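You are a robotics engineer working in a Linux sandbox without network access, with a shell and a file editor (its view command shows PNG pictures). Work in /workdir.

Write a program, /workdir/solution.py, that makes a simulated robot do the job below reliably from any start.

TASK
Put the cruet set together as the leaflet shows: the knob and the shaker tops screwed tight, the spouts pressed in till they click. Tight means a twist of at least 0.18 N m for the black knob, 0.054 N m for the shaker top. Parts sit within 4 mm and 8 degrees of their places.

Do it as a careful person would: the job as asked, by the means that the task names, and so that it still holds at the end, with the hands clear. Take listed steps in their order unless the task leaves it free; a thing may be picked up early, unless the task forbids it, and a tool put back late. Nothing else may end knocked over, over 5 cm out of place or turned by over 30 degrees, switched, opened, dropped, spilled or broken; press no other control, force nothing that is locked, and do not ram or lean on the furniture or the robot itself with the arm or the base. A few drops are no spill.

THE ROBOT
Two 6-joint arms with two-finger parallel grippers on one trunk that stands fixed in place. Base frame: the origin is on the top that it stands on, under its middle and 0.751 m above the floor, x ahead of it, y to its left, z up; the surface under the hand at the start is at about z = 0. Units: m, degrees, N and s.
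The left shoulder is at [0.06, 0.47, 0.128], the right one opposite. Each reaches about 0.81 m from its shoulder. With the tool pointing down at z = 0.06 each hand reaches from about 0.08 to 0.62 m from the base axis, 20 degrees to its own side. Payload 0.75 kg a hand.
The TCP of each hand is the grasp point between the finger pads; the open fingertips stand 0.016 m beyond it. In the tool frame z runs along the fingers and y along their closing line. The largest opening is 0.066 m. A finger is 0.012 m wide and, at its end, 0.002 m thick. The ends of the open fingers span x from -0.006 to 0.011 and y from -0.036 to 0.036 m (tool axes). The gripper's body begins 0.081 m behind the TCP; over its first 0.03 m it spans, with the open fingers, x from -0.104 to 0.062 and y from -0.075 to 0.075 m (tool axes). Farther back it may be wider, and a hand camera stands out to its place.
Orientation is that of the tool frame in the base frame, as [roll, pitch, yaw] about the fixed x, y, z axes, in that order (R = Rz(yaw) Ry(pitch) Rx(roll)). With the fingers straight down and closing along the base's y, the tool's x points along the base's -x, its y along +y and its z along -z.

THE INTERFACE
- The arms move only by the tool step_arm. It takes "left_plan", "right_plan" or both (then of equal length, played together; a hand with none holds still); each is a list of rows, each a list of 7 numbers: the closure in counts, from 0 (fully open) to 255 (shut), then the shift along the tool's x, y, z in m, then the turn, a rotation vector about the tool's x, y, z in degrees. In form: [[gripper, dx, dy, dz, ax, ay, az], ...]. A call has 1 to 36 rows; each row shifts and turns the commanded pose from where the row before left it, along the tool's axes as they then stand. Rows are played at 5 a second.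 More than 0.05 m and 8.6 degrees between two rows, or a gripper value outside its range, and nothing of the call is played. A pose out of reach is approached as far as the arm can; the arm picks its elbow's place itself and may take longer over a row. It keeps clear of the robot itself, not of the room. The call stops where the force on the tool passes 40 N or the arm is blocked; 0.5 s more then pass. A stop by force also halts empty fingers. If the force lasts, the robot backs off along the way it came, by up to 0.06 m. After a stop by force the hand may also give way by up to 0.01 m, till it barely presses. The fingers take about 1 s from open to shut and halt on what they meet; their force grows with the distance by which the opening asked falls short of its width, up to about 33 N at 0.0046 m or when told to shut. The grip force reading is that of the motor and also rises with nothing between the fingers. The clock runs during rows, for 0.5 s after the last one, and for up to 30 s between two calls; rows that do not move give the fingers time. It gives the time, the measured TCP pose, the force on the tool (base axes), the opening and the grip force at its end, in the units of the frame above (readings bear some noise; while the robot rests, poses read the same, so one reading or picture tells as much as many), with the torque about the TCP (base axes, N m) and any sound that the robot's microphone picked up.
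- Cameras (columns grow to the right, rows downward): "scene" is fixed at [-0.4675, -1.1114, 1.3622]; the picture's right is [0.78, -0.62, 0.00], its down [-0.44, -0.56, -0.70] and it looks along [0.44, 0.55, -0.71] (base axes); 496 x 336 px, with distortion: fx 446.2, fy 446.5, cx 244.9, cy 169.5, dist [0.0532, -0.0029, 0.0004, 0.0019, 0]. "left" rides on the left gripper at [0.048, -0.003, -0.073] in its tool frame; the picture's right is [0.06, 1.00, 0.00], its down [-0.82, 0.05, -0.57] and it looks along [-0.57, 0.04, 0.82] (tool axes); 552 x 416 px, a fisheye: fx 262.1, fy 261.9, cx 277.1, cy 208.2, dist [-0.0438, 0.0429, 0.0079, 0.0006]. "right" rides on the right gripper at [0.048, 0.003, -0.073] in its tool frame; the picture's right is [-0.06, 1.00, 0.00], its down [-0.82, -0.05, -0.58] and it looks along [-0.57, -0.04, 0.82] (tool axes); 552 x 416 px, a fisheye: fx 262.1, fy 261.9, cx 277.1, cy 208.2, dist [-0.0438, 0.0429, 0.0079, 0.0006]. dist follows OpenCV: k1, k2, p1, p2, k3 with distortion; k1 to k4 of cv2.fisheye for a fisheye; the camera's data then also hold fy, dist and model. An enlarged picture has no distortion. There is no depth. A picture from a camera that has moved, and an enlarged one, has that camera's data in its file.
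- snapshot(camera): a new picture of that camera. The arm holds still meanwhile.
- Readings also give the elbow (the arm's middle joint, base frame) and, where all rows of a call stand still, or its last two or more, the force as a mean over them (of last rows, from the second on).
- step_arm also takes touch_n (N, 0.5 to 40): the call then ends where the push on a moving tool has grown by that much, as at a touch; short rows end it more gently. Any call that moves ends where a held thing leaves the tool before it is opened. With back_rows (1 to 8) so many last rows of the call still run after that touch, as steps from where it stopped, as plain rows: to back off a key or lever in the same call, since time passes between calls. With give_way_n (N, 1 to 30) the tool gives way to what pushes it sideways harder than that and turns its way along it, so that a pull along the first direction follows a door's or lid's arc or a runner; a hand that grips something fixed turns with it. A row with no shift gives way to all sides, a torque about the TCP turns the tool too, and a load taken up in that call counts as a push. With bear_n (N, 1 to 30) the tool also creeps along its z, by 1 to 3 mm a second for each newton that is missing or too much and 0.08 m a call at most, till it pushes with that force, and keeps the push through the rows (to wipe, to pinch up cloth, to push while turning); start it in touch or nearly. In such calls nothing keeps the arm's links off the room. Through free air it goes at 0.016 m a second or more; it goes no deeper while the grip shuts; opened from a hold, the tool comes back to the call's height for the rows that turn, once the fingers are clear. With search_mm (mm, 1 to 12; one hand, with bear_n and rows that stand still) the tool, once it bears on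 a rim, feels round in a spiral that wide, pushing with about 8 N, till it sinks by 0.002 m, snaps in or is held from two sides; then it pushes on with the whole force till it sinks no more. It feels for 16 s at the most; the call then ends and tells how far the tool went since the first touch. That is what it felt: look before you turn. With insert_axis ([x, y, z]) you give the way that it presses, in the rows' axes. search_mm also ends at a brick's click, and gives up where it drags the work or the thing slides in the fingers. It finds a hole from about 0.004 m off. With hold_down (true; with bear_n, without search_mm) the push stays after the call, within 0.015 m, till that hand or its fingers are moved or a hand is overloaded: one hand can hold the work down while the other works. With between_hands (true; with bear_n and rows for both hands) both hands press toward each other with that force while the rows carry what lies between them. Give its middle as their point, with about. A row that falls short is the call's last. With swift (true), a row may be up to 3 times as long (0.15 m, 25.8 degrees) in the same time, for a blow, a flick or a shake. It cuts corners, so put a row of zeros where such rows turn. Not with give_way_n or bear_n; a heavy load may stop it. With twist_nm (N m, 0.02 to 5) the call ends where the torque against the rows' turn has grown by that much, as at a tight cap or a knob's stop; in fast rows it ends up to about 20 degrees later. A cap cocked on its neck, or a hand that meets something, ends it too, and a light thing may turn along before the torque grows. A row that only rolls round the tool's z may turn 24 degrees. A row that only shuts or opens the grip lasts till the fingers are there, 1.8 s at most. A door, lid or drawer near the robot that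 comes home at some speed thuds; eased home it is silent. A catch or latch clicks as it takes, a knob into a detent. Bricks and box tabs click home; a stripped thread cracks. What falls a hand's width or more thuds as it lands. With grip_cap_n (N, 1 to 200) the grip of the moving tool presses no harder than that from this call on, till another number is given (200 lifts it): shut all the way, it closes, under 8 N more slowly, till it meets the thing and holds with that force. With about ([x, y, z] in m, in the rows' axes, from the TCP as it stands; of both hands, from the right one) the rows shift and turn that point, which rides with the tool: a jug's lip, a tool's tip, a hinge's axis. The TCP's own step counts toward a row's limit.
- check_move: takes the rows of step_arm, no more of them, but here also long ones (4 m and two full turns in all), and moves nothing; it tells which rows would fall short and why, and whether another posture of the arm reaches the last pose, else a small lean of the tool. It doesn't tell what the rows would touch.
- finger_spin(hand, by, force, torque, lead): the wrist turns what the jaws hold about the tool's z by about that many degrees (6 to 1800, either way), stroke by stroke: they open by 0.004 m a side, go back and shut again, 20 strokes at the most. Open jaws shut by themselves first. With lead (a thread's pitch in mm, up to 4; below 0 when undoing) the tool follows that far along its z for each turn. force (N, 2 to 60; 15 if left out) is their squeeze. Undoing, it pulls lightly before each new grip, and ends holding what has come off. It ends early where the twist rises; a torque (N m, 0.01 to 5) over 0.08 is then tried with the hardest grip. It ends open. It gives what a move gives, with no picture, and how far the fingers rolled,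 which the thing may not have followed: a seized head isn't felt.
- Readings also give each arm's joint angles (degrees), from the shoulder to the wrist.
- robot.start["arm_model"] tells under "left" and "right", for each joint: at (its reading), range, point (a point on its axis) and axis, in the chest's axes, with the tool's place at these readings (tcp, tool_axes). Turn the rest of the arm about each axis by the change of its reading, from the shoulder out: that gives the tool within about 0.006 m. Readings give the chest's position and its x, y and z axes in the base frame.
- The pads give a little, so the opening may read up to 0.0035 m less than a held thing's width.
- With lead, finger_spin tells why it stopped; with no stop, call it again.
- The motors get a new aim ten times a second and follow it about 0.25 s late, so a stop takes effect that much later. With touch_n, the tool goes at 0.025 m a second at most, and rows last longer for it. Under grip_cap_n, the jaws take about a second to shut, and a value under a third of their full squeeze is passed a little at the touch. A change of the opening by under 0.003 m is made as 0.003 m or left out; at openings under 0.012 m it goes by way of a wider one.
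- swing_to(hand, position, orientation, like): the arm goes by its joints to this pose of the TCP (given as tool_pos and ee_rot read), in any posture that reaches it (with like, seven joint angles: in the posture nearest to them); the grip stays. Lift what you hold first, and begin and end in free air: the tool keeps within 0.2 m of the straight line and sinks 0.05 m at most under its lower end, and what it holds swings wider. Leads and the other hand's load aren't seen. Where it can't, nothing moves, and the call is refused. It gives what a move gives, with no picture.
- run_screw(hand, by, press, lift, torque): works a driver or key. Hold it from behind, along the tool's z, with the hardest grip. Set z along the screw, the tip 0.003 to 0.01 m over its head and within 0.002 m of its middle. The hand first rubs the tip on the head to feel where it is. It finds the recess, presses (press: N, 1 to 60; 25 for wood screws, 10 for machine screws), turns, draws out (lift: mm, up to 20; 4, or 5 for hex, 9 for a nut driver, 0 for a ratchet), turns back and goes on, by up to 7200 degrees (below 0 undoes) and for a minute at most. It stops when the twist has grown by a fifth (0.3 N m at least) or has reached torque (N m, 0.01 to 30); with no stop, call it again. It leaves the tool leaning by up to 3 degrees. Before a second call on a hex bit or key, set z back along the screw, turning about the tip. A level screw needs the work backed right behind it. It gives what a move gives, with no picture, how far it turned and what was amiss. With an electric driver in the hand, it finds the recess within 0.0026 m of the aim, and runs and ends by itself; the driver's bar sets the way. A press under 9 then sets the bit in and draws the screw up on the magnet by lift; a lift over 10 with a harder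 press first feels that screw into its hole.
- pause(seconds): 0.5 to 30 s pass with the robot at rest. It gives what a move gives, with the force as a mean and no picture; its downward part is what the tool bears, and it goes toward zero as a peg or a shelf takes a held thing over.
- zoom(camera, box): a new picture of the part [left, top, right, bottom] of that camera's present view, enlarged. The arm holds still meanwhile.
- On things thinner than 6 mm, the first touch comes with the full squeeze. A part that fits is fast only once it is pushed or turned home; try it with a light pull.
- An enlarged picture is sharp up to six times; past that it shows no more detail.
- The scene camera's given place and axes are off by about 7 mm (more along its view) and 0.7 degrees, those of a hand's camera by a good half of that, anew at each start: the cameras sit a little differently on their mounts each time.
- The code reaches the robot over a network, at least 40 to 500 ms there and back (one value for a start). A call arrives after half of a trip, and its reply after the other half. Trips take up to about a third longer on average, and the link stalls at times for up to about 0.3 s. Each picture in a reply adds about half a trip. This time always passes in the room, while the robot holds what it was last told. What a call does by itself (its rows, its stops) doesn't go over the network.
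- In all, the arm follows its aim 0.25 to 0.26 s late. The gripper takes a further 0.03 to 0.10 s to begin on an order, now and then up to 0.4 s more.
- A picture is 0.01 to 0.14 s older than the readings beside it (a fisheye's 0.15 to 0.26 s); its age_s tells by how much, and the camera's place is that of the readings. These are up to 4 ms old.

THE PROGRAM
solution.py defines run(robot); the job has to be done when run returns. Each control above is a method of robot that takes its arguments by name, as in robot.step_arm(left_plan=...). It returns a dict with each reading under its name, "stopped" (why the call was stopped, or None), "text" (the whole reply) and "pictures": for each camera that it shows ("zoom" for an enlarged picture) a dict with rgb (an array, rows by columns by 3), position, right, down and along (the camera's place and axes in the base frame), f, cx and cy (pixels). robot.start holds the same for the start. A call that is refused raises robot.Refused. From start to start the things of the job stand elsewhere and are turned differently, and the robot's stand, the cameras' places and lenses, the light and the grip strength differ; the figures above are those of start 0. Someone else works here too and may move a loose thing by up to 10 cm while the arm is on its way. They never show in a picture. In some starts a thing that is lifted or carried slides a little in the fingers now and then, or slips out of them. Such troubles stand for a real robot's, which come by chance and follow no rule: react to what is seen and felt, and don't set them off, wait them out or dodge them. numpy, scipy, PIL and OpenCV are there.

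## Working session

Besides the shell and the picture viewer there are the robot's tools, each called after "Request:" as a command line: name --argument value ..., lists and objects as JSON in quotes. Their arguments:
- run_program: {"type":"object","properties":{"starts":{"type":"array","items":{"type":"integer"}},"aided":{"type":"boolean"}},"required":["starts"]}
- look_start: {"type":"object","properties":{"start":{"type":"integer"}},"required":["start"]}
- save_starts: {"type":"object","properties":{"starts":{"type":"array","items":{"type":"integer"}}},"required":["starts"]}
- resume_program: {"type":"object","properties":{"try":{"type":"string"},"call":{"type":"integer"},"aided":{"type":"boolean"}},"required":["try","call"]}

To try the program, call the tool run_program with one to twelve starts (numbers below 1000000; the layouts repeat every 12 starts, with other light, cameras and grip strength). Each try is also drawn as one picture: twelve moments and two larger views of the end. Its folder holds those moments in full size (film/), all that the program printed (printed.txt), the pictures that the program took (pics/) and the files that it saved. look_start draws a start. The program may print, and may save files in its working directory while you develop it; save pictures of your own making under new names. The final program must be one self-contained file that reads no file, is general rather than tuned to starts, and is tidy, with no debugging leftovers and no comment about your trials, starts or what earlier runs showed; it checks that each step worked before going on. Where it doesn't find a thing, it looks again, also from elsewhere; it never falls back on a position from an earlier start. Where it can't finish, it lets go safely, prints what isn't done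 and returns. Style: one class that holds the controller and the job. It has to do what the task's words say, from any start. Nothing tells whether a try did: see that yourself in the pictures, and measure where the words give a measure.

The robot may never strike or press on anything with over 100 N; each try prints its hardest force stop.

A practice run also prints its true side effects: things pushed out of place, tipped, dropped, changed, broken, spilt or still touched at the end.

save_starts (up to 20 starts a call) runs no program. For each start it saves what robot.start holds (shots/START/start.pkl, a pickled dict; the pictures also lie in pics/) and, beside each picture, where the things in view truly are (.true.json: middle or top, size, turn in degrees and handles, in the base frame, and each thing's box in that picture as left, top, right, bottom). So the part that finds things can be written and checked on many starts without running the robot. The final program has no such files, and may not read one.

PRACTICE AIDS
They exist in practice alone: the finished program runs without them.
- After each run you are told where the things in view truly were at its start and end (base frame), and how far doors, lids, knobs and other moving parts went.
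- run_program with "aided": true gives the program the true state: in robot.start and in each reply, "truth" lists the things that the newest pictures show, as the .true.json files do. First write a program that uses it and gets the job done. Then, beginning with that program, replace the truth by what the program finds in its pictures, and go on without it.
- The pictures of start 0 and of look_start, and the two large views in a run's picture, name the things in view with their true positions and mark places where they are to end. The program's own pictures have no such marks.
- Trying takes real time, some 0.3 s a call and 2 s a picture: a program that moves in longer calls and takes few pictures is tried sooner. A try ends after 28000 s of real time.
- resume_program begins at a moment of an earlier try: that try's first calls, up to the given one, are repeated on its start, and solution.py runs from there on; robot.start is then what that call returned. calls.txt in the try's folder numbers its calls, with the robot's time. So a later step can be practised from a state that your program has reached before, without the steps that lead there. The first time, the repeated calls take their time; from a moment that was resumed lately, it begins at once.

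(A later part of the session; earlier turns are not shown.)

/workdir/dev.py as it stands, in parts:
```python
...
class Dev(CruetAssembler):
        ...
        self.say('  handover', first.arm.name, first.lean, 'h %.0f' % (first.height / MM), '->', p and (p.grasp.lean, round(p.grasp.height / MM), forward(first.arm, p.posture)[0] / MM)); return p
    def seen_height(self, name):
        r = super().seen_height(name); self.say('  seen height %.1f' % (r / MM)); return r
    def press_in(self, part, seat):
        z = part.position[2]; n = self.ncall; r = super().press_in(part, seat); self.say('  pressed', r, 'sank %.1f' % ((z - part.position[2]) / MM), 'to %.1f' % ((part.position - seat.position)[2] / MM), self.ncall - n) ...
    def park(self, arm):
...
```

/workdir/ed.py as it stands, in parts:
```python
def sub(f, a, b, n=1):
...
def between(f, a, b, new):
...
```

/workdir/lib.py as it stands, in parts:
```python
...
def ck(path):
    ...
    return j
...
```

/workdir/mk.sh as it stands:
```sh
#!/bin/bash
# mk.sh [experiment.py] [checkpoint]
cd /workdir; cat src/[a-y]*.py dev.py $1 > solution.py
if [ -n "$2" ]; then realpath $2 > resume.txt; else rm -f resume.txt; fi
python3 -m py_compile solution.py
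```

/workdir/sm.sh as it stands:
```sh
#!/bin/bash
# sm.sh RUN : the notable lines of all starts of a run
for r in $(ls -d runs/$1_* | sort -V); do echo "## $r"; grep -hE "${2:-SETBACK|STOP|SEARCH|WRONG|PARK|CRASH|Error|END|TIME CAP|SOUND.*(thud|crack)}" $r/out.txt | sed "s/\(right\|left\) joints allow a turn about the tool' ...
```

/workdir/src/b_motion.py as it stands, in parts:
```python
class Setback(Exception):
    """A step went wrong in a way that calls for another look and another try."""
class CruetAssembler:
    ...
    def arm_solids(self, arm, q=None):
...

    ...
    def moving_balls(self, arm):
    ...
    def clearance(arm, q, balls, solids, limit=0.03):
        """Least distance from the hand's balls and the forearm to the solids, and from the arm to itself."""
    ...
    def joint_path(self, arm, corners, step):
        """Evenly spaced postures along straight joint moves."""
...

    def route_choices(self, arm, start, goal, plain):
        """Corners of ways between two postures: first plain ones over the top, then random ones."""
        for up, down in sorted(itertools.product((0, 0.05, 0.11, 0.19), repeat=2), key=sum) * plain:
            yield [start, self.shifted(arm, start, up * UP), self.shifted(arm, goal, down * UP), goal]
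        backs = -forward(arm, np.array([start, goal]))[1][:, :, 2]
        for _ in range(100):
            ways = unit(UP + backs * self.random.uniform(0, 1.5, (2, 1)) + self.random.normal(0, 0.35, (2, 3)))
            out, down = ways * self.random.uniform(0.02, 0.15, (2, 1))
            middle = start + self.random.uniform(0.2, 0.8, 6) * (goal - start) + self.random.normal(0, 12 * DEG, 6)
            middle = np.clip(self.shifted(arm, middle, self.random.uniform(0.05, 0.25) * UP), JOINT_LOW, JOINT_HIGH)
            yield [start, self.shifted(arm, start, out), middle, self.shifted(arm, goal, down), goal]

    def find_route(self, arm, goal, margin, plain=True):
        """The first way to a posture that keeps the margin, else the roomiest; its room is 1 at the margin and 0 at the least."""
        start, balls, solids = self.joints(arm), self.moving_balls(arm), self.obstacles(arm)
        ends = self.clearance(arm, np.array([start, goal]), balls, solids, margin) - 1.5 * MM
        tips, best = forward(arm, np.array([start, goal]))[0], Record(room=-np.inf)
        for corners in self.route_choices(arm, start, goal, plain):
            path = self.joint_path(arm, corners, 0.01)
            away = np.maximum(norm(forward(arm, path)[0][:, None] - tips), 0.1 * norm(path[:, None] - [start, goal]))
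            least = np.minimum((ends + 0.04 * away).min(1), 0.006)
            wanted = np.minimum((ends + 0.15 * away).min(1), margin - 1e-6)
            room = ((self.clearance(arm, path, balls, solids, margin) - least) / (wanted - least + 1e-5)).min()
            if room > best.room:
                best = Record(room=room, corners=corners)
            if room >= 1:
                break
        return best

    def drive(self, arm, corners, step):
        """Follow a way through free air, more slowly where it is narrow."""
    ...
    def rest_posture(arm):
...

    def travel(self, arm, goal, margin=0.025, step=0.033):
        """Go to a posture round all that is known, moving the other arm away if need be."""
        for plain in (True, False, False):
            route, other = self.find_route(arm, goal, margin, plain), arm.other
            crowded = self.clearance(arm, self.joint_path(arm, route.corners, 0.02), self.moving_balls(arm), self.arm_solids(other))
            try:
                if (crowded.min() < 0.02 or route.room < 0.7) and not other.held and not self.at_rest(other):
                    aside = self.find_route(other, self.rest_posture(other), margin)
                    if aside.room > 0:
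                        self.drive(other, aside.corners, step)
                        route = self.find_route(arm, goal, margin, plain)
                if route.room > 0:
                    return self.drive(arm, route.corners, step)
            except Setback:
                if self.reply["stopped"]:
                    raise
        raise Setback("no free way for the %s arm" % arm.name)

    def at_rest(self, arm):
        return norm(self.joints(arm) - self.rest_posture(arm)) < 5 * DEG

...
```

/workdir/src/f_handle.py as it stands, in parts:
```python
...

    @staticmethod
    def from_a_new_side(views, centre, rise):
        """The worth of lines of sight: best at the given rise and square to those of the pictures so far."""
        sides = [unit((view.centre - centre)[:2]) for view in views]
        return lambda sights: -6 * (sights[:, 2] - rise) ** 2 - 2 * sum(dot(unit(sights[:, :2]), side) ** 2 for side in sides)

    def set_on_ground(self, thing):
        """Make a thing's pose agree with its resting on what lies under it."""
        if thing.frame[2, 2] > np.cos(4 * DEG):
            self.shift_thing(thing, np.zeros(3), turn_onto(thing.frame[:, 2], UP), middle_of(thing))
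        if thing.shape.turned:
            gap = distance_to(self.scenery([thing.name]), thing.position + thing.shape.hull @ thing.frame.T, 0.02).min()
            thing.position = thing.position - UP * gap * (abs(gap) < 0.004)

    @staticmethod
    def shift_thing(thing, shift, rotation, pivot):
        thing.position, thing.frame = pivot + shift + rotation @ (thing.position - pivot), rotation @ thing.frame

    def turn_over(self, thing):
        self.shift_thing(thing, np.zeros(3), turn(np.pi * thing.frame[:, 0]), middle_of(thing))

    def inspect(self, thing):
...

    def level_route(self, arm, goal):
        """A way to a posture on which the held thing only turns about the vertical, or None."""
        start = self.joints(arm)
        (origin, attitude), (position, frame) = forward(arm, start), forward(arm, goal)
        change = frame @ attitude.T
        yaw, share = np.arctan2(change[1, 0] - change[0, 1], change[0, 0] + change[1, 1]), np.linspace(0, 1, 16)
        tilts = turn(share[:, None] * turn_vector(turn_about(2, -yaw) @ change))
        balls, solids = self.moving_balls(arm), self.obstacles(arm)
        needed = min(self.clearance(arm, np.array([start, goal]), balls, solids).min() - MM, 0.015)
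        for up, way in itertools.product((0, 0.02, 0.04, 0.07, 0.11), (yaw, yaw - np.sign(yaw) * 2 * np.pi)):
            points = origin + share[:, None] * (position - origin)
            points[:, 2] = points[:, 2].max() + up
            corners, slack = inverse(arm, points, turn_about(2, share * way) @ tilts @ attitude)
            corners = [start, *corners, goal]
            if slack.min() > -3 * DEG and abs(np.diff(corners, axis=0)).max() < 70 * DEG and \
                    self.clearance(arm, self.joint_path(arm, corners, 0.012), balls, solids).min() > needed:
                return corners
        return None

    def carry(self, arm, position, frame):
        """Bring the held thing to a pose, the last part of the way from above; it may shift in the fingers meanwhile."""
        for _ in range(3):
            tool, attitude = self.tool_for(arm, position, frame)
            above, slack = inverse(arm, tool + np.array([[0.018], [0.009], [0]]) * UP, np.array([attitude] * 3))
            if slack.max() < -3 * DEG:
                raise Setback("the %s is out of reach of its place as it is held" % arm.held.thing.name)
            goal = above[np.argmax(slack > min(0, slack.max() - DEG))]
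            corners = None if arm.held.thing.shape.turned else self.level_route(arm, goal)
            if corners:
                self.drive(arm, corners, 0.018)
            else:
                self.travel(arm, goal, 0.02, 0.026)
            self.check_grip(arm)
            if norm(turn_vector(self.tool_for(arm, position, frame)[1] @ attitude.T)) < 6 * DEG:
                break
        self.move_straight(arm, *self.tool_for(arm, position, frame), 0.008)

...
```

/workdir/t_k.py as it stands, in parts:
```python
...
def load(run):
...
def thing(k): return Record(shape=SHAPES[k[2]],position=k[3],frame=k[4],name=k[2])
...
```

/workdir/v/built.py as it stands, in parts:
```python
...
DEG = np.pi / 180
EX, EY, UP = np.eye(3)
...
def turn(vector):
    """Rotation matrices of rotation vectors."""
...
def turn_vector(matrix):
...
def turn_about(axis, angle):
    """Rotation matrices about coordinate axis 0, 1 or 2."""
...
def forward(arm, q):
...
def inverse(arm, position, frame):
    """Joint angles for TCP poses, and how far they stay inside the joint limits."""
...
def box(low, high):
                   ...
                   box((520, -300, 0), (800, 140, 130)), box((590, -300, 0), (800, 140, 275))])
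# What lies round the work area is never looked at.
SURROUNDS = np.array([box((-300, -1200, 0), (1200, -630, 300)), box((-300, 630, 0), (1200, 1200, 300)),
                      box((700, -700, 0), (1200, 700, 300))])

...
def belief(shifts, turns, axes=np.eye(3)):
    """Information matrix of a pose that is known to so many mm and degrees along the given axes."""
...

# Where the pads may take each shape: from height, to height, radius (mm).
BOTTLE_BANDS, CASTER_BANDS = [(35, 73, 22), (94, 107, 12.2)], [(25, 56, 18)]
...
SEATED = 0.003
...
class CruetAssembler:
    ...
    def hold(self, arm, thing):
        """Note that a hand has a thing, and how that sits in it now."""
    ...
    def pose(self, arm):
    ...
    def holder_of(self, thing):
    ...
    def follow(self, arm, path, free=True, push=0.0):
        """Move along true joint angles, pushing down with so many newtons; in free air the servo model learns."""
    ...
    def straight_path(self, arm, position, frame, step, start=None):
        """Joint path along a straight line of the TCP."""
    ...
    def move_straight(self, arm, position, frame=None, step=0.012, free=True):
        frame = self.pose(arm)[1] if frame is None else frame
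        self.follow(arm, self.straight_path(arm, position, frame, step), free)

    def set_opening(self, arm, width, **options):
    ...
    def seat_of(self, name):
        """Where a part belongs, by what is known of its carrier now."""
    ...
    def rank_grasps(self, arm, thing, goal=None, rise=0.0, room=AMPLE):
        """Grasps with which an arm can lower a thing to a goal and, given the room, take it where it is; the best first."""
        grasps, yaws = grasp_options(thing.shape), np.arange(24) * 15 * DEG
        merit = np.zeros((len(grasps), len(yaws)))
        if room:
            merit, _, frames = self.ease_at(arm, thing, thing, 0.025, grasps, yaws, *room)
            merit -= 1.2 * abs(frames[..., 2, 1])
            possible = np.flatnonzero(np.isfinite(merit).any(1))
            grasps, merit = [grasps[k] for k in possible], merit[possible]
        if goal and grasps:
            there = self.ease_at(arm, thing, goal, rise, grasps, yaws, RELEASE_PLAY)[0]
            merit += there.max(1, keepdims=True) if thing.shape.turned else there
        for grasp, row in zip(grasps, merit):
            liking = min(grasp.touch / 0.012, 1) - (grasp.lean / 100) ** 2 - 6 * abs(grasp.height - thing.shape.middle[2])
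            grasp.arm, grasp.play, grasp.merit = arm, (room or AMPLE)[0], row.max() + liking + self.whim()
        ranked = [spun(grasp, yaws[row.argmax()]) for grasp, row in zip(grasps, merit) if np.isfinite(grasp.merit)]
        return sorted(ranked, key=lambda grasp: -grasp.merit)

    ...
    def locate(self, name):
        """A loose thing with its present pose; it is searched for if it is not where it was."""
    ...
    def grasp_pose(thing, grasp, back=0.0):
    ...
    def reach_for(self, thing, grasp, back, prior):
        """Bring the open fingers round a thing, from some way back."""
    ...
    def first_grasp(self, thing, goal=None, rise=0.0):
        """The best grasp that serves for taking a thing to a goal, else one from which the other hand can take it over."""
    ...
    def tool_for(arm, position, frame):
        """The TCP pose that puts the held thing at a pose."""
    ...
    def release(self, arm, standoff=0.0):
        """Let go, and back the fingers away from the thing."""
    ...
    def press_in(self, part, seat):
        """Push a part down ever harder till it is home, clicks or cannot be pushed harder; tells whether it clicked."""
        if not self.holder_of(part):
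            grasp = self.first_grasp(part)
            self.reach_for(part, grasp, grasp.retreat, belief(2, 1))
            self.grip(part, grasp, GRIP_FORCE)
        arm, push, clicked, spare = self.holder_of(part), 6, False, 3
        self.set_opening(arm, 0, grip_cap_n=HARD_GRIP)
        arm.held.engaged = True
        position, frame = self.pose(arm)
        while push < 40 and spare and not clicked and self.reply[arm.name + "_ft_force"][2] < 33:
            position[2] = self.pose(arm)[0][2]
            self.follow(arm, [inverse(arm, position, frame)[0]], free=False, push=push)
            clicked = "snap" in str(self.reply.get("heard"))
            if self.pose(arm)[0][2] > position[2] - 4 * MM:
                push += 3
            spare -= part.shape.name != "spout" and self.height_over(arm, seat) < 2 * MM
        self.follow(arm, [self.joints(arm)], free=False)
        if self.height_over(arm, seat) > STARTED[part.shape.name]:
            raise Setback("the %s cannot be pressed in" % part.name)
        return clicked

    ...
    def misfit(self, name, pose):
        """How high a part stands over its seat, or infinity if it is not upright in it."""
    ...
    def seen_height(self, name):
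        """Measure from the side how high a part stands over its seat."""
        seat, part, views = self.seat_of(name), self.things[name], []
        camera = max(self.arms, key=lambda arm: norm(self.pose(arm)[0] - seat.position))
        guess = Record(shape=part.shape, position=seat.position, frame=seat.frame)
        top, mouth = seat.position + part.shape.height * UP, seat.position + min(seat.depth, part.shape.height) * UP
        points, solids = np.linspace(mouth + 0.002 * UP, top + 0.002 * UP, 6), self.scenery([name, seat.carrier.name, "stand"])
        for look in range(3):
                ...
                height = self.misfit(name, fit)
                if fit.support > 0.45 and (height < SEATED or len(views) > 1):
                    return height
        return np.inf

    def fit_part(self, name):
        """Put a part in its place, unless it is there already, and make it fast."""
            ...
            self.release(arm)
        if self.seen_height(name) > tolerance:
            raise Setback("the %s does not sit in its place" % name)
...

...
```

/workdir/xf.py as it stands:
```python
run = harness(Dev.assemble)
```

```bash
cd /workdir && cat ed.py && cp -r src src_bak4 && python3 - <<'E'
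from ed import *
import re
s=open('src/f_handle.py').read()
a=s.index('    def level_route(self, arm, goal):'); b=s.index('    def carry(self, arm, position, frame):')
s=s[:a]+s[b:]
open('src/f_handle.py','w').write(s)
sub('f_h','''            corners = None if arm.held.thing.shape.turned else self.level_route(arm, goal)
            if corners:
                self.drive(arm, corners, 0.018)
            else:
                self.travel(arm, goal, 0.02, 0.026)
''','''            self.travel(arm, goal, 0.02, 0.026 if arm.held.thing.shape.turned else 0.018)
''')
sub('b_m','''    def route_choices(self, arm, start, goal, plain):
        """Corners of ways between two postures: first plain ones over the top, then random ones."""
''','''    @staticmethod
    def level_routes(arm, start, goal):
        """Corners of ways between two postures on which the hand only turns about the vertical."""
        (origin, attitude), (position, frame) = forward(arm, start), forward(arm, goal)
        change = frame @ attitude.T
        yaw, share = np.arctan2(change[1, 0] - change[0, 1], change[0, 0] + change[1, 1]), np.linspace(0, 1, 16)
        tilts = turn(share[:, None] * turn_vector(turn_about(2, -yaw) @ change))
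        for up, way in itertools.product((0, 0.02, 0.04, 0.07, 0.11), (yaw, yaw - np.sign(yaw) * 2 * np.pi)):
            points = origin + share[:, None] * (position - origin)
            points[:, 2] = points[:, 2].max() + up
            corners, slack = inverse(arm, points, turn_about(2, share * way) @ tilts @ attitude)
            corners = [start, *corners, goal]
            if slack.min() > -3 * DEG and abs(np.diff(corners, axis=0)).max() < 70 * DEG:
                yield corners

    def route_choices(self, arm, start, goal, plain):
        """Corners of ways between two postures: first plain ones over the top, then random ones; level ones for a wide load."""
        if plain and arm.held and not arm.held.thing.shape.turned:
            yield from self.level_routes(arm, start, goal)
            return
''')
sub('b_m','''        tips, best = forward(arm, np.array([start, goal]))[0], Record(room=-np.inf)
''','''        tips, best = forward(arm, np.array([start, goal]))[0], Record(room=-np.inf, corners=[start, goal])
''')
a='''    def travel(self, arm, goal, margin=0.025, step=0.033):'''
s=open('src/b_motion.py').read()
i=s.index(a); k=s.index('    def at_rest(self, arm):')
s=s[:i]+'''    def gap_to_other(self, arm, route):
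        path = self.joint_path(arm, route.corners, 0.02)[1:]
        return self.clearance(arm, path, self.moving_balls(arm), self.arm_solids(arm.other)).min()

    def travel(self, arm, goal, margin=0.025, step=0.033):
        """Go to a posture round all that is known, moving the other arm away if need be."""
        for plain in (True, False, False):
            route, other = self.find_route(arm, goal, margin, plain), arm.other
            try:
                if (self.gap_to_other(arm, route) < 0.025 or route.room < 0.7) and not other.held and not self.at_rest(other):
                    aside = self.find_route(other, self.rest_posture(other), margin)
                    if aside.room > 0:
                        self.drive(other, aside.corners, step)
                        route = self.find_route(arm, goal, margin, plain)
                if route.room > 0 and (other.held or self.gap_to_other(arm, route) > -0.01):
                    return self.drive(arm, route.corners, step)
            except Setback:
                if self.reply["stopped"]:
                    raise
        raise Setback("no free way for the %s arm" % arm.name)

'''+s[k:]
open('src/b_motion.py','w').write(s)
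E
grep -n "level_route" src/*.py dev.py t_*.py | head
```

```text
def sub(f, a, b, n=1):
    f = f if '.' in f else __import__('glob').glob('/workdir/src/'+f+'*.py')[0]
    s=open(f).read(); assert s.count(a)>=1, (f,a); open(f,'w').write(s.replace(a,b) if n==0 else s.replace(a,b,n))
def between(f, a, b, new):
    f = f if '.' in f else __import__('glob').glob('/workdir/src/'+f+'*.py')[0]
    s=open(f).read(); i=s.index(a); j=s.index(b,i+1) if b else len(s); open(f,'w').write(s[:i]+new+s[j:])
src/b_motion.py:273:    def level_routes(arm, start, goal):
src/b_motion.py:290:            yield from self.level_routes(arm, start, goal)
```

```bash
cd /workdir && python3 - <<'E'
from ed import *
between('b_m','    def gap_to_other(self, arm, route):','    def at_rest(self, arm):','''    def gap_to_other(self, arm, path):
        return self.clearance(arm, path, self.moving_balls(arm), self.arm_solids(arm.other)).min()

    def make_way(self, arm):
        """Send an idle arm to its rest if it has a free way there; tells whether it went."""
        if arm.held or self.at_rest(arm):
            return False
        route = self.find_route(arm, self.rest_posture(arm), 0.025)
        if route.room > 0:
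            self.drive(arm, route.corners, 0.033)
        return route.room > 0

    def travel(self, arm, goal, margin=0.025, step=0.033):
        """Go to a posture round all that is known, moving the other arm away if need be."""
        for plain in (True, False, False):
            try:
                route = self.find_route(arm, goal, margin, plain)
                gap = self.gap_to_other(arm, self.joint_path(arm, route.corners, 0.02))
                if (gap < 0.025 or route.room < 0.7) and self.make_way(arm.other):
                    route, gap = self.find_route(arm, goal, margin, plain), 0
                if route.room > 0 and (gap > -0.01 or arm.other.held):
                    return self.drive(arm, route.corners, step)
            except Setback:
                if self.reply["stopped"]:
                    raise
        raise Setback("no free way for the %s arm" % arm.name)

''')
sub('b_m','''        frame = self.pose(arm)[1] if frame is None else frame
        self.follow(arm, self.straight_path(arm, position, frame, step), free)
''','''        path = self.straight_path(arm, position, self.pose(arm)[1] if frame is None else frame, step)
        if self.gap_to_other(arm, path) < 0.01:
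            self.make_way(arm.other)
        self.follow(arm, path, free)
''')
sub('a_w','''# What lies round the work area is never looked at.
SURROUNDS = np.array([box((-300, -1200, 0), (1200, -630, 300)), box((-300, 630, 0), (1200, 1200, 300)),
                      box((700, -700, 0), (1200, 700, 300))])''','''# What lies round the work area, and the housings behind the arms' bases, are never looked at.
SURROUNDS = np.array([box((-300, -1200, 0), (1200, -630, 300)), box((-300, 630, 0), (1200, 1200, 300)),
                      box((700, -700, 0), (1200, 700, 300)),
                      box((-220, -630, 0), (-10, -330, 150)), box((-220, 330, 0), (-10, 630, 150))])''')
sub('a_x','''# Where the pads may take each shape: from height, to height, radius (mm).''','''# Where the pads may take each shape: from height, to height, radius (mm). A spout can be pressed in only by its nozzle.
NOZZLE_FOOT = 0.024''')
sub('e_g','''            grasp.arm, grasp.play, grasp.merit =''','''            liking -= 1.5 * (thing.shape.name == "spout" and grasp.height < NOZZLE_FOOT)
            grasp.arm, grasp.play, grasp.merit =''')
sub('f_h','''        if not self.holder_of(part):
            grasp = self.first_grasp(part)
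            self.reach_for(part, grasp, grasp.retreat, belief(2, 1))
''','''        if (arm := self.holder_of(part)) and part.shape.name == "spout" and arm.grasp.height < NOZZLE_FOOT:
            self.release(arm)
            self.see_in_seat(part)
        if not self.holder_of(part):
            grasp = self.first_grasp(part)
            self.reach_for(part, grasp, grasp.retreat, belief(2, 1))
''')
sub('h_j','''    def seen_height(self, name):
        """Measure from the side how high a part stands over its seat."""
        seat, part, views = self.seat_of(name), self.things[name], []
''','''    def see_in_seat(self, part):
        """Measure from the side how high a part stands over its seat; infinity if it is not seen upright in it."""
        name, seat, views = part.name, self.seat_of(part.name), []
''')
sub('h_j','''                if fit.support > 0.45 and (height < SEATED or len(views) > 1):
                    return height
''','''                if fit.support > 0.45 and (height < SEATED or len(views) > 1):
                    if height < np.inf:
                        part.position, part.frame = seat.position + height * seat.frame[:, 2], seat.frame
                    return height
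''')
sub('h_j','''        if not self.holder_of(part):
            part = self.locate(name)
            height = self.misfit(name, part)
''','''        if part and not self.holder_of(part) and self.misfit(name, part) < 0.012:
            height = self.see_in_seat(part)
        if not self.holder_of(part) and height == np.inf:
            part = self.locate(name)
            height = self.misfit(name, part)
''')
sub('h_j','self.seen_height(name) > tolerance','self.see_in_seat(part) > tolerance')
sub('dev.py','''    def seen_height(self, name):
        r = super().seen_height(name);''','''    def see_in_seat(self, name):
        r = super().see_in_seat(name);''')
E
grep -n "seen_height" src/*.py dev.py; cat src/g_screw.py
```

```text
    # ------------------------------------------------------------------ screwing

    def stroke_room(self, part, grasp):
        """For a grasp turned clockwise in steps of 5 degrees: how far it can go on turning the part from there."""
        close = Record(**{**vars(grasp), "retreat": 0.002})
        ease, positions, frames = (row[0] for row in self.ease_at(grasp.arm, part, part, 0, [close], CLOCKWISE, RELEASE_PLAY))
        q = inverse(grasp.arm, positions, frames)[0]
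        good = (np.minimum(ease, np.roll(ease, -1)) > 0.3) & (abs(np.roll(q, -1, 0) - q).max(1) < 25 * DEG)
        return np.array([np.argmin(np.r_[np.roll(good, -k), False]) for k in range(len(good))]) * 5 * DEG

    def plan_strokes(self, part):
        """The grasp, at the start of its stroke, that turns a part farthest."""
        plans = []
        for arm, grasp in itertools.product(self.arms, grasp_options(part.shape)):
            if grasp.lean in THREADS[part.shape.name].leans and grasp.touch >= 0.009 and grasp.height > 0.006:
                grasp.arm = arm
                entry = self.ease_at(arm, part, part, 0, [grasp], CLOCKWISE, PICK_PLAY)[0][0]
                room = self.stroke_room(part, grasp) * np.isfinite(entry)
                grasp.stroke = room.max()
                grasp.merit = min(grasp.stroke, 300 * DEG) + 40 * min(grasp.touch, 0.012) + self.whim()
                plans += [spun(grasp, CLOCKWISE[room.argmax()])] * bool(grasp.stroke > 40 * DEG)
        if not plans:
            raise Setback("there is no room to turn the %s" % part.name)
        return max(plans, key=lambda grasp: grasp.merit)

    def begin_stroke(self, arm):
        position, frame = self.pose(arm)
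        arm.held.engaged = True
        return Record(arm=arm, axis=arm.held.thing.position, position=position, frame=frame, angle=0.0)

    def end_stroke(self, stroke):
        """Let go of a turned part; the hand turns back first if it cannot leave from where it is."""
        try:
            self.release(stroke.arm)
        except Setback:
            self.swing(stroke, 0.0)
            self.release(stroke.arm)

    def swing(self, stroke, angle, push=0.0):
        """Take the hand round the stroke's upright axis to a clockwise angle; returns the twist that the wrist then exerts."""
        arm = stroke.arm
        spins = turn_about(2, -np.linspace(stroke.angle, angle, int(abs(angle - stroke.angle) / (8 * DEG)) + 2)[1:])
        path = inverse(arm, stroke.axis + spins @ (stroke.position - stroke.axis), spins @ stroke.frame)[0]
        self.follow(arm, path, free=not arm.held, push=push)
        stroke.angle = angle
        return -np.dot(self.reply[arm.name + "_ft_torque"], self.pose(arm)[1][:, 2])

    def tighten(self, stroke, limit, thread, idle):
        """Turn in short steps while pressing down, so that what is below holds still; tells whether the twist is reached."""
        twists = [0.0] * thread.readings
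        self.swing(stroke, stroke.angle, thread.push)
        while stroke.angle < limit - 4 * DEG:
            angle = min(stroke.angle + (22 if twists[-1] < 0.08 else 10) * DEG, limit)
            twists = twists[1:] + [self.swing(stroke, angle, thread.push) - idle]
            if np.mean(twists) >= thread.twist:
                return True
        return False

    def start_thread(self, arm, seat):
        """Set the held part on its thread and give it a first turn; returns the angle."""
        part = arm.held.thing
        start = THREADS[part.shape.name].start
        self.feed(arm, seat, start)
        self.circle(arm, seat, start - 2.5 * MM, MM)
        self.rest(arm.other)
        upright = Record(name=part.name, shape=part.shape, position=part.position, frame=seat.frame)
        stroke, angle = self.begin_stroke(arm), self.stroke_room(upright, self.present_grasp(arm))[0] - 5 * DEG
        if angle > 10 * DEG:
            self.swing(stroke, angle, LIGHT_PUSH)
            self.swing(stroke, angle)
        turned = stroke.angle
        self.end_stroke(stroke)
        return turned

    def screw_tight(self, part, free_turn):
        """Turn a part that sits on its thread stroke by stroke until it is tight; it surely turns freely by the given angle."""
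        thread, turned, idle = THREADS[part.shape.name], 0.0, [0.0]
        part.frame = np.eye(3)
        grasp = self.plan_strokes(part)
        arm = grasp.arm
        self.rest(arm.other)
        self.reach_for(part, grasp, grasp.retreat, belief(2, 0.2))
        while True:
            self.grip(part, grasp, HARD_GRIP)
            stroke, free = self.begin_stroke(arm), np.clip(free_turn - turned, 0, grasp.stroke)
            for angle in np.linspace(0, free, int(np.ceil(free / (90 * DEG))) + 1)[1:]:
                idle.append(self.swing(stroke, angle, LIGHT_PUSH))
            tight = free < grasp.stroke - 25 * DEG and self.tighten(stroke, grasp.stroke, thread, np.median(idle))
            turned += stroke.angle
            self.swing(stroke, stroke.angle)
            if tight or turned > thread.full_turn + 700 * DEG:
                break
            arm.held, part.position, part.frame = None, np.r_[stroke.axis[:2], part.position[2]], np.eye(3)
            self.set_opening(arm, grasp.width + 2 * RELEASE_PLAY)
            self.swing(stroke, 0.0)
            self.look_again(arm, part, belief(1.5, 0.1), 0.004)
            self.steer(arm, *self.grasp_pose(part, grasp), 1.5 * MM)
        self.end_stroke(stroke)
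        if not tight:
            raise Setback("the %s does not get tight" % part.name)
```

```bash
cd /workdir && ./mk.sh xf.py && python3 - <<'E'
from lib import *
j=ck('runs/044_start25/ck_0115_stand.pkl'); a=j.arms[0]
t=j.things['rack']; seat=j.seat_of('rack'); g=j.first_grasp(t,seat,0.147)
pos,fr=j.grasp_pose(t,g); a=g.arm; a.reading=inverse(a,pos+0.025*UP,fr)[0]-a.errors[:6]; t.position=t.position+0.025*UP; a.grasp=g; a.opening=0.023; j.hold(a,t)
tool,att=j.tool_for(a,seat.position+0.179*UP,seat.frame); goal=inverse(a,tool,att)[0]
a.other.reading=j.rest_posture(a.other)
t0=time.time(); r=j.find_route(a,goal,0.02); print(r.room,len(r.corners),time.time()-t0, j.gap_to_other(a,j.joint_path(a,r.corners,0.02)))
E
df -h /workdir | tail -1
```

```text
0.999357555856949 18 0.01787114143371582 0.03
/dev/vda        252G  6.9G   75G   9% /
```

Request:
run_program --starts '[33,34,35,36,37,26]' --aided true

```text
start 33: the program ran to its end; ended at 3699 s after 1442 calls; force stops 0; side effects: none; picture: runs/045_start33/film.png
truly, at the start (base frame, m): cruet stand middle [0.335, 0.006, 0.091], turned 167.0 degrees; holed rack middle [0.376, 0.29, 0.036], turned -90.0 degrees; wooden stem middle [0.274, 0.39, 0.058], turned -90.0 degrees; white collar middle [0.269, 0.325, 0.015], turned -90.0 degrees; oil bottle middle [0.396, -0.234, 0.064], turned -36.0 degrees; vinegar bottle middle [0.425, -0.309, 0.064], turned 22.0 degrees; salt caster middle [0.298, -0.438, 0.018], turned -1.0 degrees; pepper caster middle [0.399, -0.384, 0.044], turned 30.0 degrees; sugar caster middle [0.304, -0.303, 0.044], turned 95.0 degrees; mustard pot middle [0.464, -0.143, 0.027], turned 25.0 degrees; blue liner middle [0.233, 0.183, 0.037], turned 18.0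 degrees; mustard lid middle [0.17, 0.205, 0.013], turned 52.0 degrees; mustard dipper middle [0.219, -0.34, 0.05], turned -90.0 degrees; black knob middle [0.269, 0.26, 0.027], turned -90.0 degrees; pouring spout middle [0.265, -0.212, 0.022], turned 29.0 degrees; pouring spout middle [0.171, -0.339, 0.013], turned -139.0 degrees
truly, at the end (base frame, m): cruet stand middle [0.241, -0.009, 0.091], turned -126.0 degrees; holed rack middle [0.242, -0.008, 0.04], turned -126.0 degrees; wooden stem middle [0.251, -0.015, 0.113], turned -94.0 degrees; oil bottle middle [0.311, 0.027, 0.068], turned 129.0 degrees; vinegar bottle middle [0.228, -0.086, 0.068], turned 86.0 degrees; salt caster middle [0.257, 0.079, 0.048], turned -164.0 degrees; pepper caster middle [0.669, -0.709, 0.018], turned -58.0 degrees; sugar caster middle [0.304, -0.303, 0.044], turned 95.0 degrees; mustard pot middle [0.464, -0.143, 0.027], turned 25.0 degrees; blue liner middle [0.233, 0.183, 0.037], turned 18.0 degrees; mustard lid middle [0.17, 0.205, 0.013], turned 52.0 degrees; mustard dipper middle [0.219, -0.34, 0.05], turned -90.0 degrees; black knob middle [0.251, -0.016, 0.188], turned 132.0 degrees; pouring spout middle [0.228, -0.086, 0.134], turned 156.0 degrees; pouring spout middle [0.311, 0.027, 0.134], turned 0.0 degrees; shaker top middle [0.188, 0.373, 0.019], turned 46.0 degrees
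Setback: the rack does not go into its place
Setback: the knob does not sit in its place
Setback: the vinegar does not go into its place
Setback: the vinegar does not go into its place
Setback: the spout 1 was not gripped properly
Setback: the spout 1 was not gripped properly
Setback: the spout 1 was not gripped properly
Setback: the right arm was stopped: stopped in row 6 (right hand): the held thing left the tool; the commanded pose is now the measured one
Setback: the right arm was stopped: stopped in row 4 (right hand): the held thing left the tool; the commanded pose is now the measured one
Setback: the pepper is nowhere to be seen
Setback: the pepper is nowhere to be seen
Setback: the pepper is nowhere to be seen
Setback: the pepper is nowhere to be seen
Giving up (too many setbacks). Not in place: pepper, sugar, top 1, top 2, top 3, pot, liner, lid, dipper.

start 34: the program ran to its end; ended at 2518 s after 1104 calls; force stops 0; side effects: none; picture: runs/045_start34/film.png
truly, at the start (base frame, m): cruet stand middle [0.253, -0.004, 0.091], turned 155.0 degrees; holed rack middle [0.376, 0.29, 0.036], turned -90.0 degrees; wooden stem middle [0.274, 0.39, 0.058], turned -90.0 degrees; white collar middle [0.269, 0.325, 0.015], turned -90.0 degrees; oil bottle middle [0.38, -0.264, 0.064], turned 164.0 degrees; vinegar bottle middle [0.354, -0.171, 0.064], turned 94.0 degrees; salt caster middle [0.499, -0.172, 0.018], turned -92.0 degrees; pepper caster middle [0.321, -0.283, 0.044], turned -175.0 degrees; sugar caster middle [0.309, -0.345, 0.044], turned -90.0 degrees; mustard pot middle [0.495, -0.289, 0.018], turned 84.0 degrees; blue liner middle [0.274, 0.19, 0.037], turned -90.0 degrees; mustard lid middle [0.209, 0.19, 0.018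], turned -90.0 degrees; mustard dipper middle [0.219, -0.34, 0.05], turned -90.0 degrees; black knob middle [0.269, 0.26, 0.027], turned -90.0 degrees; pouring spout middle [0.261, -0.289, 0.022], turned 164.0 degrees; pouring spout middle [0.122, -0.289, 0.012], turned -54.0 degrees
truly, at the end (base frame, m): cruet stand middle [0.267, 0.015, 0.091], turned -120.0 degrees; holed rack middle [0.267, 0.015, 0.04], turned -120.0 degrees; wooden stem middle [0.277, 0.008, 0.113], turned -36.0 degrees; white collar middle [0.277, 0.009, 0.166], turned -84.0 degrees; oil bottle middle [0.331, 0.06, 0.068], turned 176.0 degrees; vinegar bottle middle [0.262, -0.061, 0.068], turned 109.0 degrees; salt caster middle [0.271, 0.103, 0.048], turned -179.0 degrees; pepper caster middle [0.246, 0.058, 0.048], turned -156.0 degrees; sugar caster middle [0.22, 0.013, 0.048], turned -50.0 degrees; mustard pot middle [0.194, -0.032, 0.037], turned 50.0 degrees; blue liner middle [0.195, -0.031, 0.046], turned -130.0 degrees; mustard lid middle [0.196, -0.03, 0.074], turned -134.0 degrees; mustard dipper middle [0.196, -0.029, 0.078], turned 18.0 degrees; black knob middle [0.277, 0.009, 0.188], turned -110.0 degrees; pouring spout middle [0.262, -0.061, 0.134], turned -31.0 degrees; pouring spout middle [0.331, 0.06, 0.134], turned -83.0 degrees
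Setback: the right arm cannot move straight there
Setback: the knob does not sit in its place

start 35: the program ran to its end; ended at 2230 s after 1063 calls; force stops 0; side effects: none; picture: runs/045_start35/film.png
truly, at the start (base frame, m): cruet stand middle [0.225, 0.011, 0.091], turned 20.0 degrees; holed rack middle [0.376, 0.29, 0.036], turned -90.0 degrees; wooden stem middle [0.274, 0.39, 0.058], turned -90.0 degrees; white collar middle [0.269, 0.325, 0.015], turned -90.0 degrees; oil bottle middle [0.399, -0.195, 0.064], turned -90.0 degrees; vinegar bottle middle [0.38, -0.363, 0.064], turned 177.0 degrees; salt caster middle [0.316, -0.159, 0.044], turned -160.0 degrees; pepper caster middle [0.335, -0.227, 0.044], turned -75.0 degrees; sugar caster middle [0.283, -0.326, 0.044], turned -7.0 degrees; mustard pot middle [0.398, -0.248, 0.033], turned 90.0 degrees; blue liner middle [0.413, 0.107, 0.014], turned 179.0 degrees; mustard lid middle [0.169, 0.165, 0.012], turned 59.0 degrees; mustard dipper middle [0.219, -0.34, 0.05], turned -90.0 degrees; black knob middle [0.258, 0.235, 0.027], turned 74.0 degrees; pouring spout middle [0.148, -0.219, 0.012], turned 122.0 degrees; pouring spout middle [0.157, -0.323, 0.012], turned -147.0 degrees
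truly, at the end (base frame, m): cruet stand middle [0.255, 0.019, 0.091], turned -93.0 degrees; holed rack middle [0.255, 0.018, 0.04], turned -93.0 degrees; wooden stem middle [0.267, 0.018, 0.113], turned 155.0 degrees; white collar middle [0.267, 0.018, 0.166], turned -69.0 degrees; oil bottle middle [0.295, 0.088, 0.068], turned -66.0 degrees; vinegar bottle middle [0.286, -0.053, 0.068], turned -77.0 degrees; salt caster middle [0.221, 0.1, 0.048], turned 53.0 degrees; pepper caster middle [0.218, 0.048, 0.048], turned -78.0 degrees; sugar caster middle [0.215, -0.004, 0.048], turned -17.0 degrees; mustard pot middle [0.212, -0.058, 0.037], turned -172.0 degrees; blue liner middle [0.212, -0.059, 0.046], turned -149.0 degrees; mustard lid middle [0.211, -0.058, 0.074], turned -58.0 degrees; mustard dipper middle [0.211, -0.059, 0.078], turned -169.0 degrees; black knob middle [0.267, 0.018, 0.188], turned -7.0 degrees; pouring spout middle [0.295, 0.088, 0.134], turned 143.0 degrees; shaker top middle [0.221, 0.1, 0.081], turned 113.0 degrees

start 36: the program ran to its end; ended at 2427 s after 1193 calls; force stops 0; side effects: none; picture: runs/045_start36/film.png
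truly, at the start (base frame, m): cruet stand middle [0.282, 0.007, 0.091], turned -92.0 degrees; holed rack middle [0.376, 0.29, 0.036], turned -90.0 degrees; wooden stem middle [0.274, 0.39, 0.058], turned -90.0 degrees; white collar middle [0.269, 0.325, 0.015], turned -90.0 degrees; oil bottle middle [0.419, -0.165, 0.064], turned 56.0 degrees; vinegar bottle middle [0.437, -0.453, 0.022], turned -177.0 degrees; salt caster middle [0.339, -0.18, 0.044], turned -75.0 degrees; pepper caster middle [0.324, -0.256, 0.044], turned 153.0 degrees; sugar caster middle [0.12, -0.344, 0.018], turned -87.0 degrees; mustard pot middle [0.49, -0.246, 0.018], turned -88.0 degrees; blue liner middle [0.257, 0.211, 0.037], turned 113.0 degrees; mustard lid middle [0.205, 0.168, 0.018], turned -93.0 degrees; mustard dipper middle [0.219, -0.34, 0.05], turned -90.0 degrees; black knob middle [0.269, 0.26, 0.027], turned -90.0 degrees; pouring spout middle [0.285, -0.339, 0.022], turned -114.0 degrees; pouring spout middle [0.251, -0.241, 0.022], turned 102.0 degrees
truly, at the end (base frame, m): cruet stand middle [0.26, 0.015, 0.091], turned -100.0 degrees; holed rack middle [0.26, 0.016, 0.04], turned -99.0 degrees; wooden stem middle [0.271, 0.014, 0.113], turned 140.0 degrees; white collar middle [0.271, 0.013, 0.166], turned -37.0 degrees; oil bottle middle [0.305, 0.079, 0.068], turned 97.0 degrees; vinegar bottle middle [0.282, -0.061, 0.068], turned -179.0 degrees; salt caster middle [0.234, 0.1, 0.048], turned 84.0 degrees; pepper caster middle [0.225, 0.049, 0.048], turned 33.0 degrees; sugar caster middle [0.217, -0.003, 0.048], turned -59.0 degrees; mustard pot middle [0.208, -0.053, 0.037], turned -24.0 degrees; blue liner middle [0.208, -0.053, 0.046], turned 37.0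 degrees; mustard lid middle [0.207, -0.054, 0.074], turned -113.0 degrees; mustard dipper middle [0.206, -0.055, 0.078], turned 2.0 degrees; black knob middle [0.271, 0.013, 0.188], turned -84.0 degrees; pouring spout middle [0.282, -0.061, 0.134], turned -85.0 degrees; shaker top middle [0.234, 0.1, 0.081], turned 138.0 degrees
Setback: the stand is not at the work place
Setback: the right arm was stopped: stopped in row 6 (right hand): the held thing left the tool; the commanded pose is now the measured one

start 37: the program ran to its end; ended at 2386 s after 1030 calls; force stops 0; side effects: none; picture: runs/045_start37/film.png
truly, at the start (base frame, m): cruet stand middle [0.335, -0.004, 0.091], turned -163.0 degrees; holed rack middle [0.376, 0.29, 0.036], turned -90.0 degrees; wooden stem middle [0.274, 0.39, 0.058], turned -90.0 degrees; white collar middle [0.269, 0.325, 0.015], turned -90.0 degrees; oil bottle middle [0.353, -0.172, 0.064], turned -134.0 degrees; vinegar bottle middle [0.418, -0.348, 0.064], turned 60.0 degrees; salt caster middle [0.271, -0.201, 0.044], turned 145.0 degrees; pepper caster middle [0.309, -0.27, 0.044], turned -90.0 degrees; sugar caster middle [0.299, -0.336, 0.044], turned -114.0 degrees; mustard pot middle [0.365, -0.278, 0.033], turned -49.0 degrees; blue liner middle [0.256, 0.185, 0.037], turned -23.0 degrees; mustard lid middle [0.171, 0.198, 0.013], turned -78.0 degrees; mustard dipper middle [0.219, -0.34, 0.05], turned -90.0 degrees; black knob middle [0.269, 0.26, 0.027], turned -90.0 degrees; pouring spout middle [0.177, -0.253, 0.022], turned -141.0 degrees; pouring spout middle [0.132, -0.282, 0.012], turned 179.0 degrees
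truly, at the end (base frame, m): cruet stand middle [0.253, 0.011, 0.091], turned -94.0 degrees; holed rack middle [0.253, 0.011, 0.04], turned -94.0 degrees; wooden stem middle [0.266, 0.01, 0.113], turned 149.0 degrees; white collar middle [0.266, 0.01, 0.166], turned -73.0 degrees; oil bottle middle [0.293, 0.08, 0.068], turned -117.0 degrees; vinegar bottle middle [0.283, -0.062, 0.068], turned 156.0 degrees; salt caster middle [0.22, 0.092, 0.048], turned -51.0 degrees; pepper caster middle [0.217, 0.039, 0.048], turned 175.0 degrees; sugar caster middle [0.214, -0.014, 0.048], turned 146.0 degrees; mustard pot middle [0.365, -0.278, 0.033], turned -49.0 degrees; blue liner middle [0.256, 0.185, 0.037], turned -23.0 degrees; mustard lid middle [0.171, 0.198, 0.013], turned -78.0 degrees; mustard dipper middle [0.219, -0.34, 0.05], turned -90.0 degrees; black knob middle [0.265, 0.01, 0.188], turned -175.0 degrees; pouring spout middle [0.283, -0.062, 0.134], turned -59.0 degrees; pouring spout middle [0.293, 0.08, 0.134], turned 159.0 degrees
Setback: the left arm was stopped: stopped in row 7 (left hand): the held thing left the tool; the commanded pose is now the measured one
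Setback: the top 3 does not go into its place
Setback: the top 3 does not go into its place
Setback: the top 3 does not go into its place
Setback: the top 3 does not go into its place
Setback: the top 3 does not go into its place
Giving up (too many setbacks). Not in place: top 3, pot, liner, lid, dipper.

start 26: the program ran to its end; ended at 2322 s after 1140 calls; force stops 0; side effects: none; picture: runs/045_start26/film.png
truly, at the start (base frame, m): cruet stand middle [0.31, -0.005, 0.091], turned -91.0 degrees; holed rack middle [0.376, 0.29, 0.036], turned -90.0 degrees; wooden stem middle [0.274, 0.39, 0.058], turned -90.0 degrees; white collar middle [0.269, 0.325, 0.015], turned -90.0 degrees; oil bottle middle [0.429, -0.174, 0.064], turned -40.0 degrees; vinegar bottle middle [0.374, -0.46, 0.022], turned 4.0 degrees; salt caster middle [0.442, -0.348, 0.044], turned 52.0 degrees; pepper caster middle [0.309, -0.27, 0.044], turned -90.0 degrees; sugar caster middle [0.309, -0.345, 0.044], turned -90.0 degrees; mustard pot middle [0.343, -0.174, 0.033], turned 115.0 degrees; blue liner middle [0.245, 0.178, 0.037], turned 74.0 degrees; mustard lid middle [0.169, 0.148, 0.009], turned 55.0 degrees; mustard dipper middle [0.219, -0.34, 0.05], turned -90.0 degrees; black knob middle [0.269, 0.26, 0.027], turned -90.0 degrees; pouring spout middle [0.257, -0.276, 0.022], turned 69.0 degrees; pouring spout middle [0.146, -0.35, 0.012], turned 167.0 degrees
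truly, at the end (base frame, m): cruet stand middle [0.256, 0.015, 0.091], turned -117.0 degrees; holed rack middle [0.256, 0.016, 0.04], turned -116.0 degrees; wooden stem middle [0.267, 0.01, 0.113], turned 140.0 degrees; white collar middle [0.267, 0.011, 0.166], turned 167.0 degrees; oil bottle middle [0.319, 0.063, 0.068], turned -20.0 degrees; vinegar bottle middle [0.256, -0.061, 0.068], turned 61.0 degrees; salt caster middle [0.256, 0.104, 0.048], turned -73.0 degrees; pepper caster middle [0.233, 0.056, 0.048], turned -52.0 degrees; sugar caster middle [0.21, 0.008, 0.048], turned 48.0 degrees; mustard pot middle [0.188, -0.037, 0.037], turned 12.0 degrees; blue liner middle [0.188, -0.037, 0.046], turned 68.0 degrees; mustard lid middle [0.187, -0.038, 0.074], turned -114.0 degrees; mustard dipper middle [0.185, -0.038, 0.078], turned 55.0 degrees; black knob middle [0.267, 0.01, 0.188], turned 173.0 degrees; pouring spout middle [0.256, -0.061, 0.134], turned -116.0 degrees; pouring spout middle [0.319, 0.063, 0.134], turned 105.0 degrees
Setback: the rack does not go into its place
```

```bash
cd /workdir && ./sm.sh 045 "SETBACK|SEARCH|WRONG|PARK|CRASH|Error|END|TIME CAP|SOUND.*(thud|crack)" 190 30 | sed 's/the commanded pose is now the measured one//g'
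```

```text
## runs/045_start26
[136 342s c109] SETBACK the rack does not go into its place @ fit_part>feed
[402 871s c141] SEARCH ['set']
[1140 2322s c262] END fitted 18 
## runs/045_start33
[161 411s c117] SETBACK the rack does not go into its place @ fit_part>feed
[431 979s c144] SETBACK the knob does not sit in its place @ fit_part
[440 996s c147] SEARCH ['set']
[555 1270s c179] SETBACK the vinegar does not go into its place @ fit_part>feed
[581 1337s c182] SETBACK the vinegar does not go into its place @ fit_part>feed
[620 1425s c193] SETBACK the spout 1 was not gripped properly @ fit_part>fetch>pick>pick>grip
[638 1468s c199] SETBACK the spout 1 was not gripped properly @ fit_part>fetch>pick>pick>grip
[656 1513s c206] SETBACK the spout 1 was not gripped properly @ fit_part>fetch>pick>pick>grip
[668 1538s c209] SEARCH ['spout 1']
[809 1834s c243] SETBACK the right arm was stopped: stopped in row 6 (right hand): the held thing left the tool;  @ fit_part>line_up>carry>travel>dr
[823 1864s c247] SEARCH ['pepper']
[854 1938s c260] SETBACK the right arm was stopped: stopped in row 4 (right hand): the held thing left the tool;  @ fit_part>line_up>carry>travel>dr
[867 1967s c263] SEARCH ['pepper']
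[1010 2380s c388] SETBACK the pepper is nowhere to be seen @ fit_part>locate
[1016 2409s c390] SEARCH ['pepper']
[1158 2814s c518] SETBACK the pepper is nowhere to be seen @ fit_part>locate
[1164 2843s c520] SEARCH ['pepper']
[1301 3272s c650] SETBACK the pepper is nowhere to be seen @ fit_part>locate
[1307 3293s c652] SEARCH ['pepper']
[1440 3675s c784] SETBACK the pepper is nowhere to be seen @ fit_part>locate
[1442 3699s c784] END fitted 9 salt [1, 3, 0] t0
## runs/045_start34
[81 240s c79] SETBACK the right arm cannot move straight there @ place_stand>set_down>release>move_straight>straight_path
[368 877s c113] SETBACK the knob does not sit in its place @ fit_part
[377 896s c116] SEARCH ['set']
[1104 2517s c241] END fitted 18 liner [0, 3, 1] t0; lid [1, 4, 1] t0; dipper [1, 5, 1] t0
## runs/045_start35
[1063 2230s c233] END fitted 18 top 1 [-32, 291, -62] t0; top 2 [-29, 343, -62] t0; top 3 [-27, 395, -62] t0
## runs/045_start36
[96 233s c88] SEARCH ['stand']
[120 290s c103] SETBACK the stand is not at the work place @ place_stand
[628 1299s c186] SETBACK the right arm was stopped: stopped in row 6 (right hand): the held thing left the tool;  @ fit_part>line_up>carry>travel>dr
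[641 1326s c189] SEARCH ['pepper']
[1193 2427s c279] END fitted 18 dipper [-3, 0, 1] t0
## runs/045_start37
[834 1832s c207] SOUND thud
[834 1832s c207] SETBACK the left arm was stopped: stopped in row 7 (left hand): the held thing left the tool;  @ fit_part>line_up>carry>travel>driv
[847 1858s c211] SEARCH ['top 3']
[903 2000s c226] SETBACK the top 3 does not go into its place @ fit_part>start_thread>feed
[932 2095s c231] SETBACK the top 3 does not go into its place @ fit_part>start_thread>feed
[960 2177s c236] SETBACK the top 3 does not go into its place @ fit_part>start_thread>feed
[985 2252s c241] SETBACK the top 3 does not go into its place @ fit_part>start_thread>feed
[1019 2358s c248] SETBACK the top 3 does not go into its place @ fit_part>start_thread>feed
[1022 2366s c249] PARK top 3
[1030 2386s c250] END fitted 13 
```

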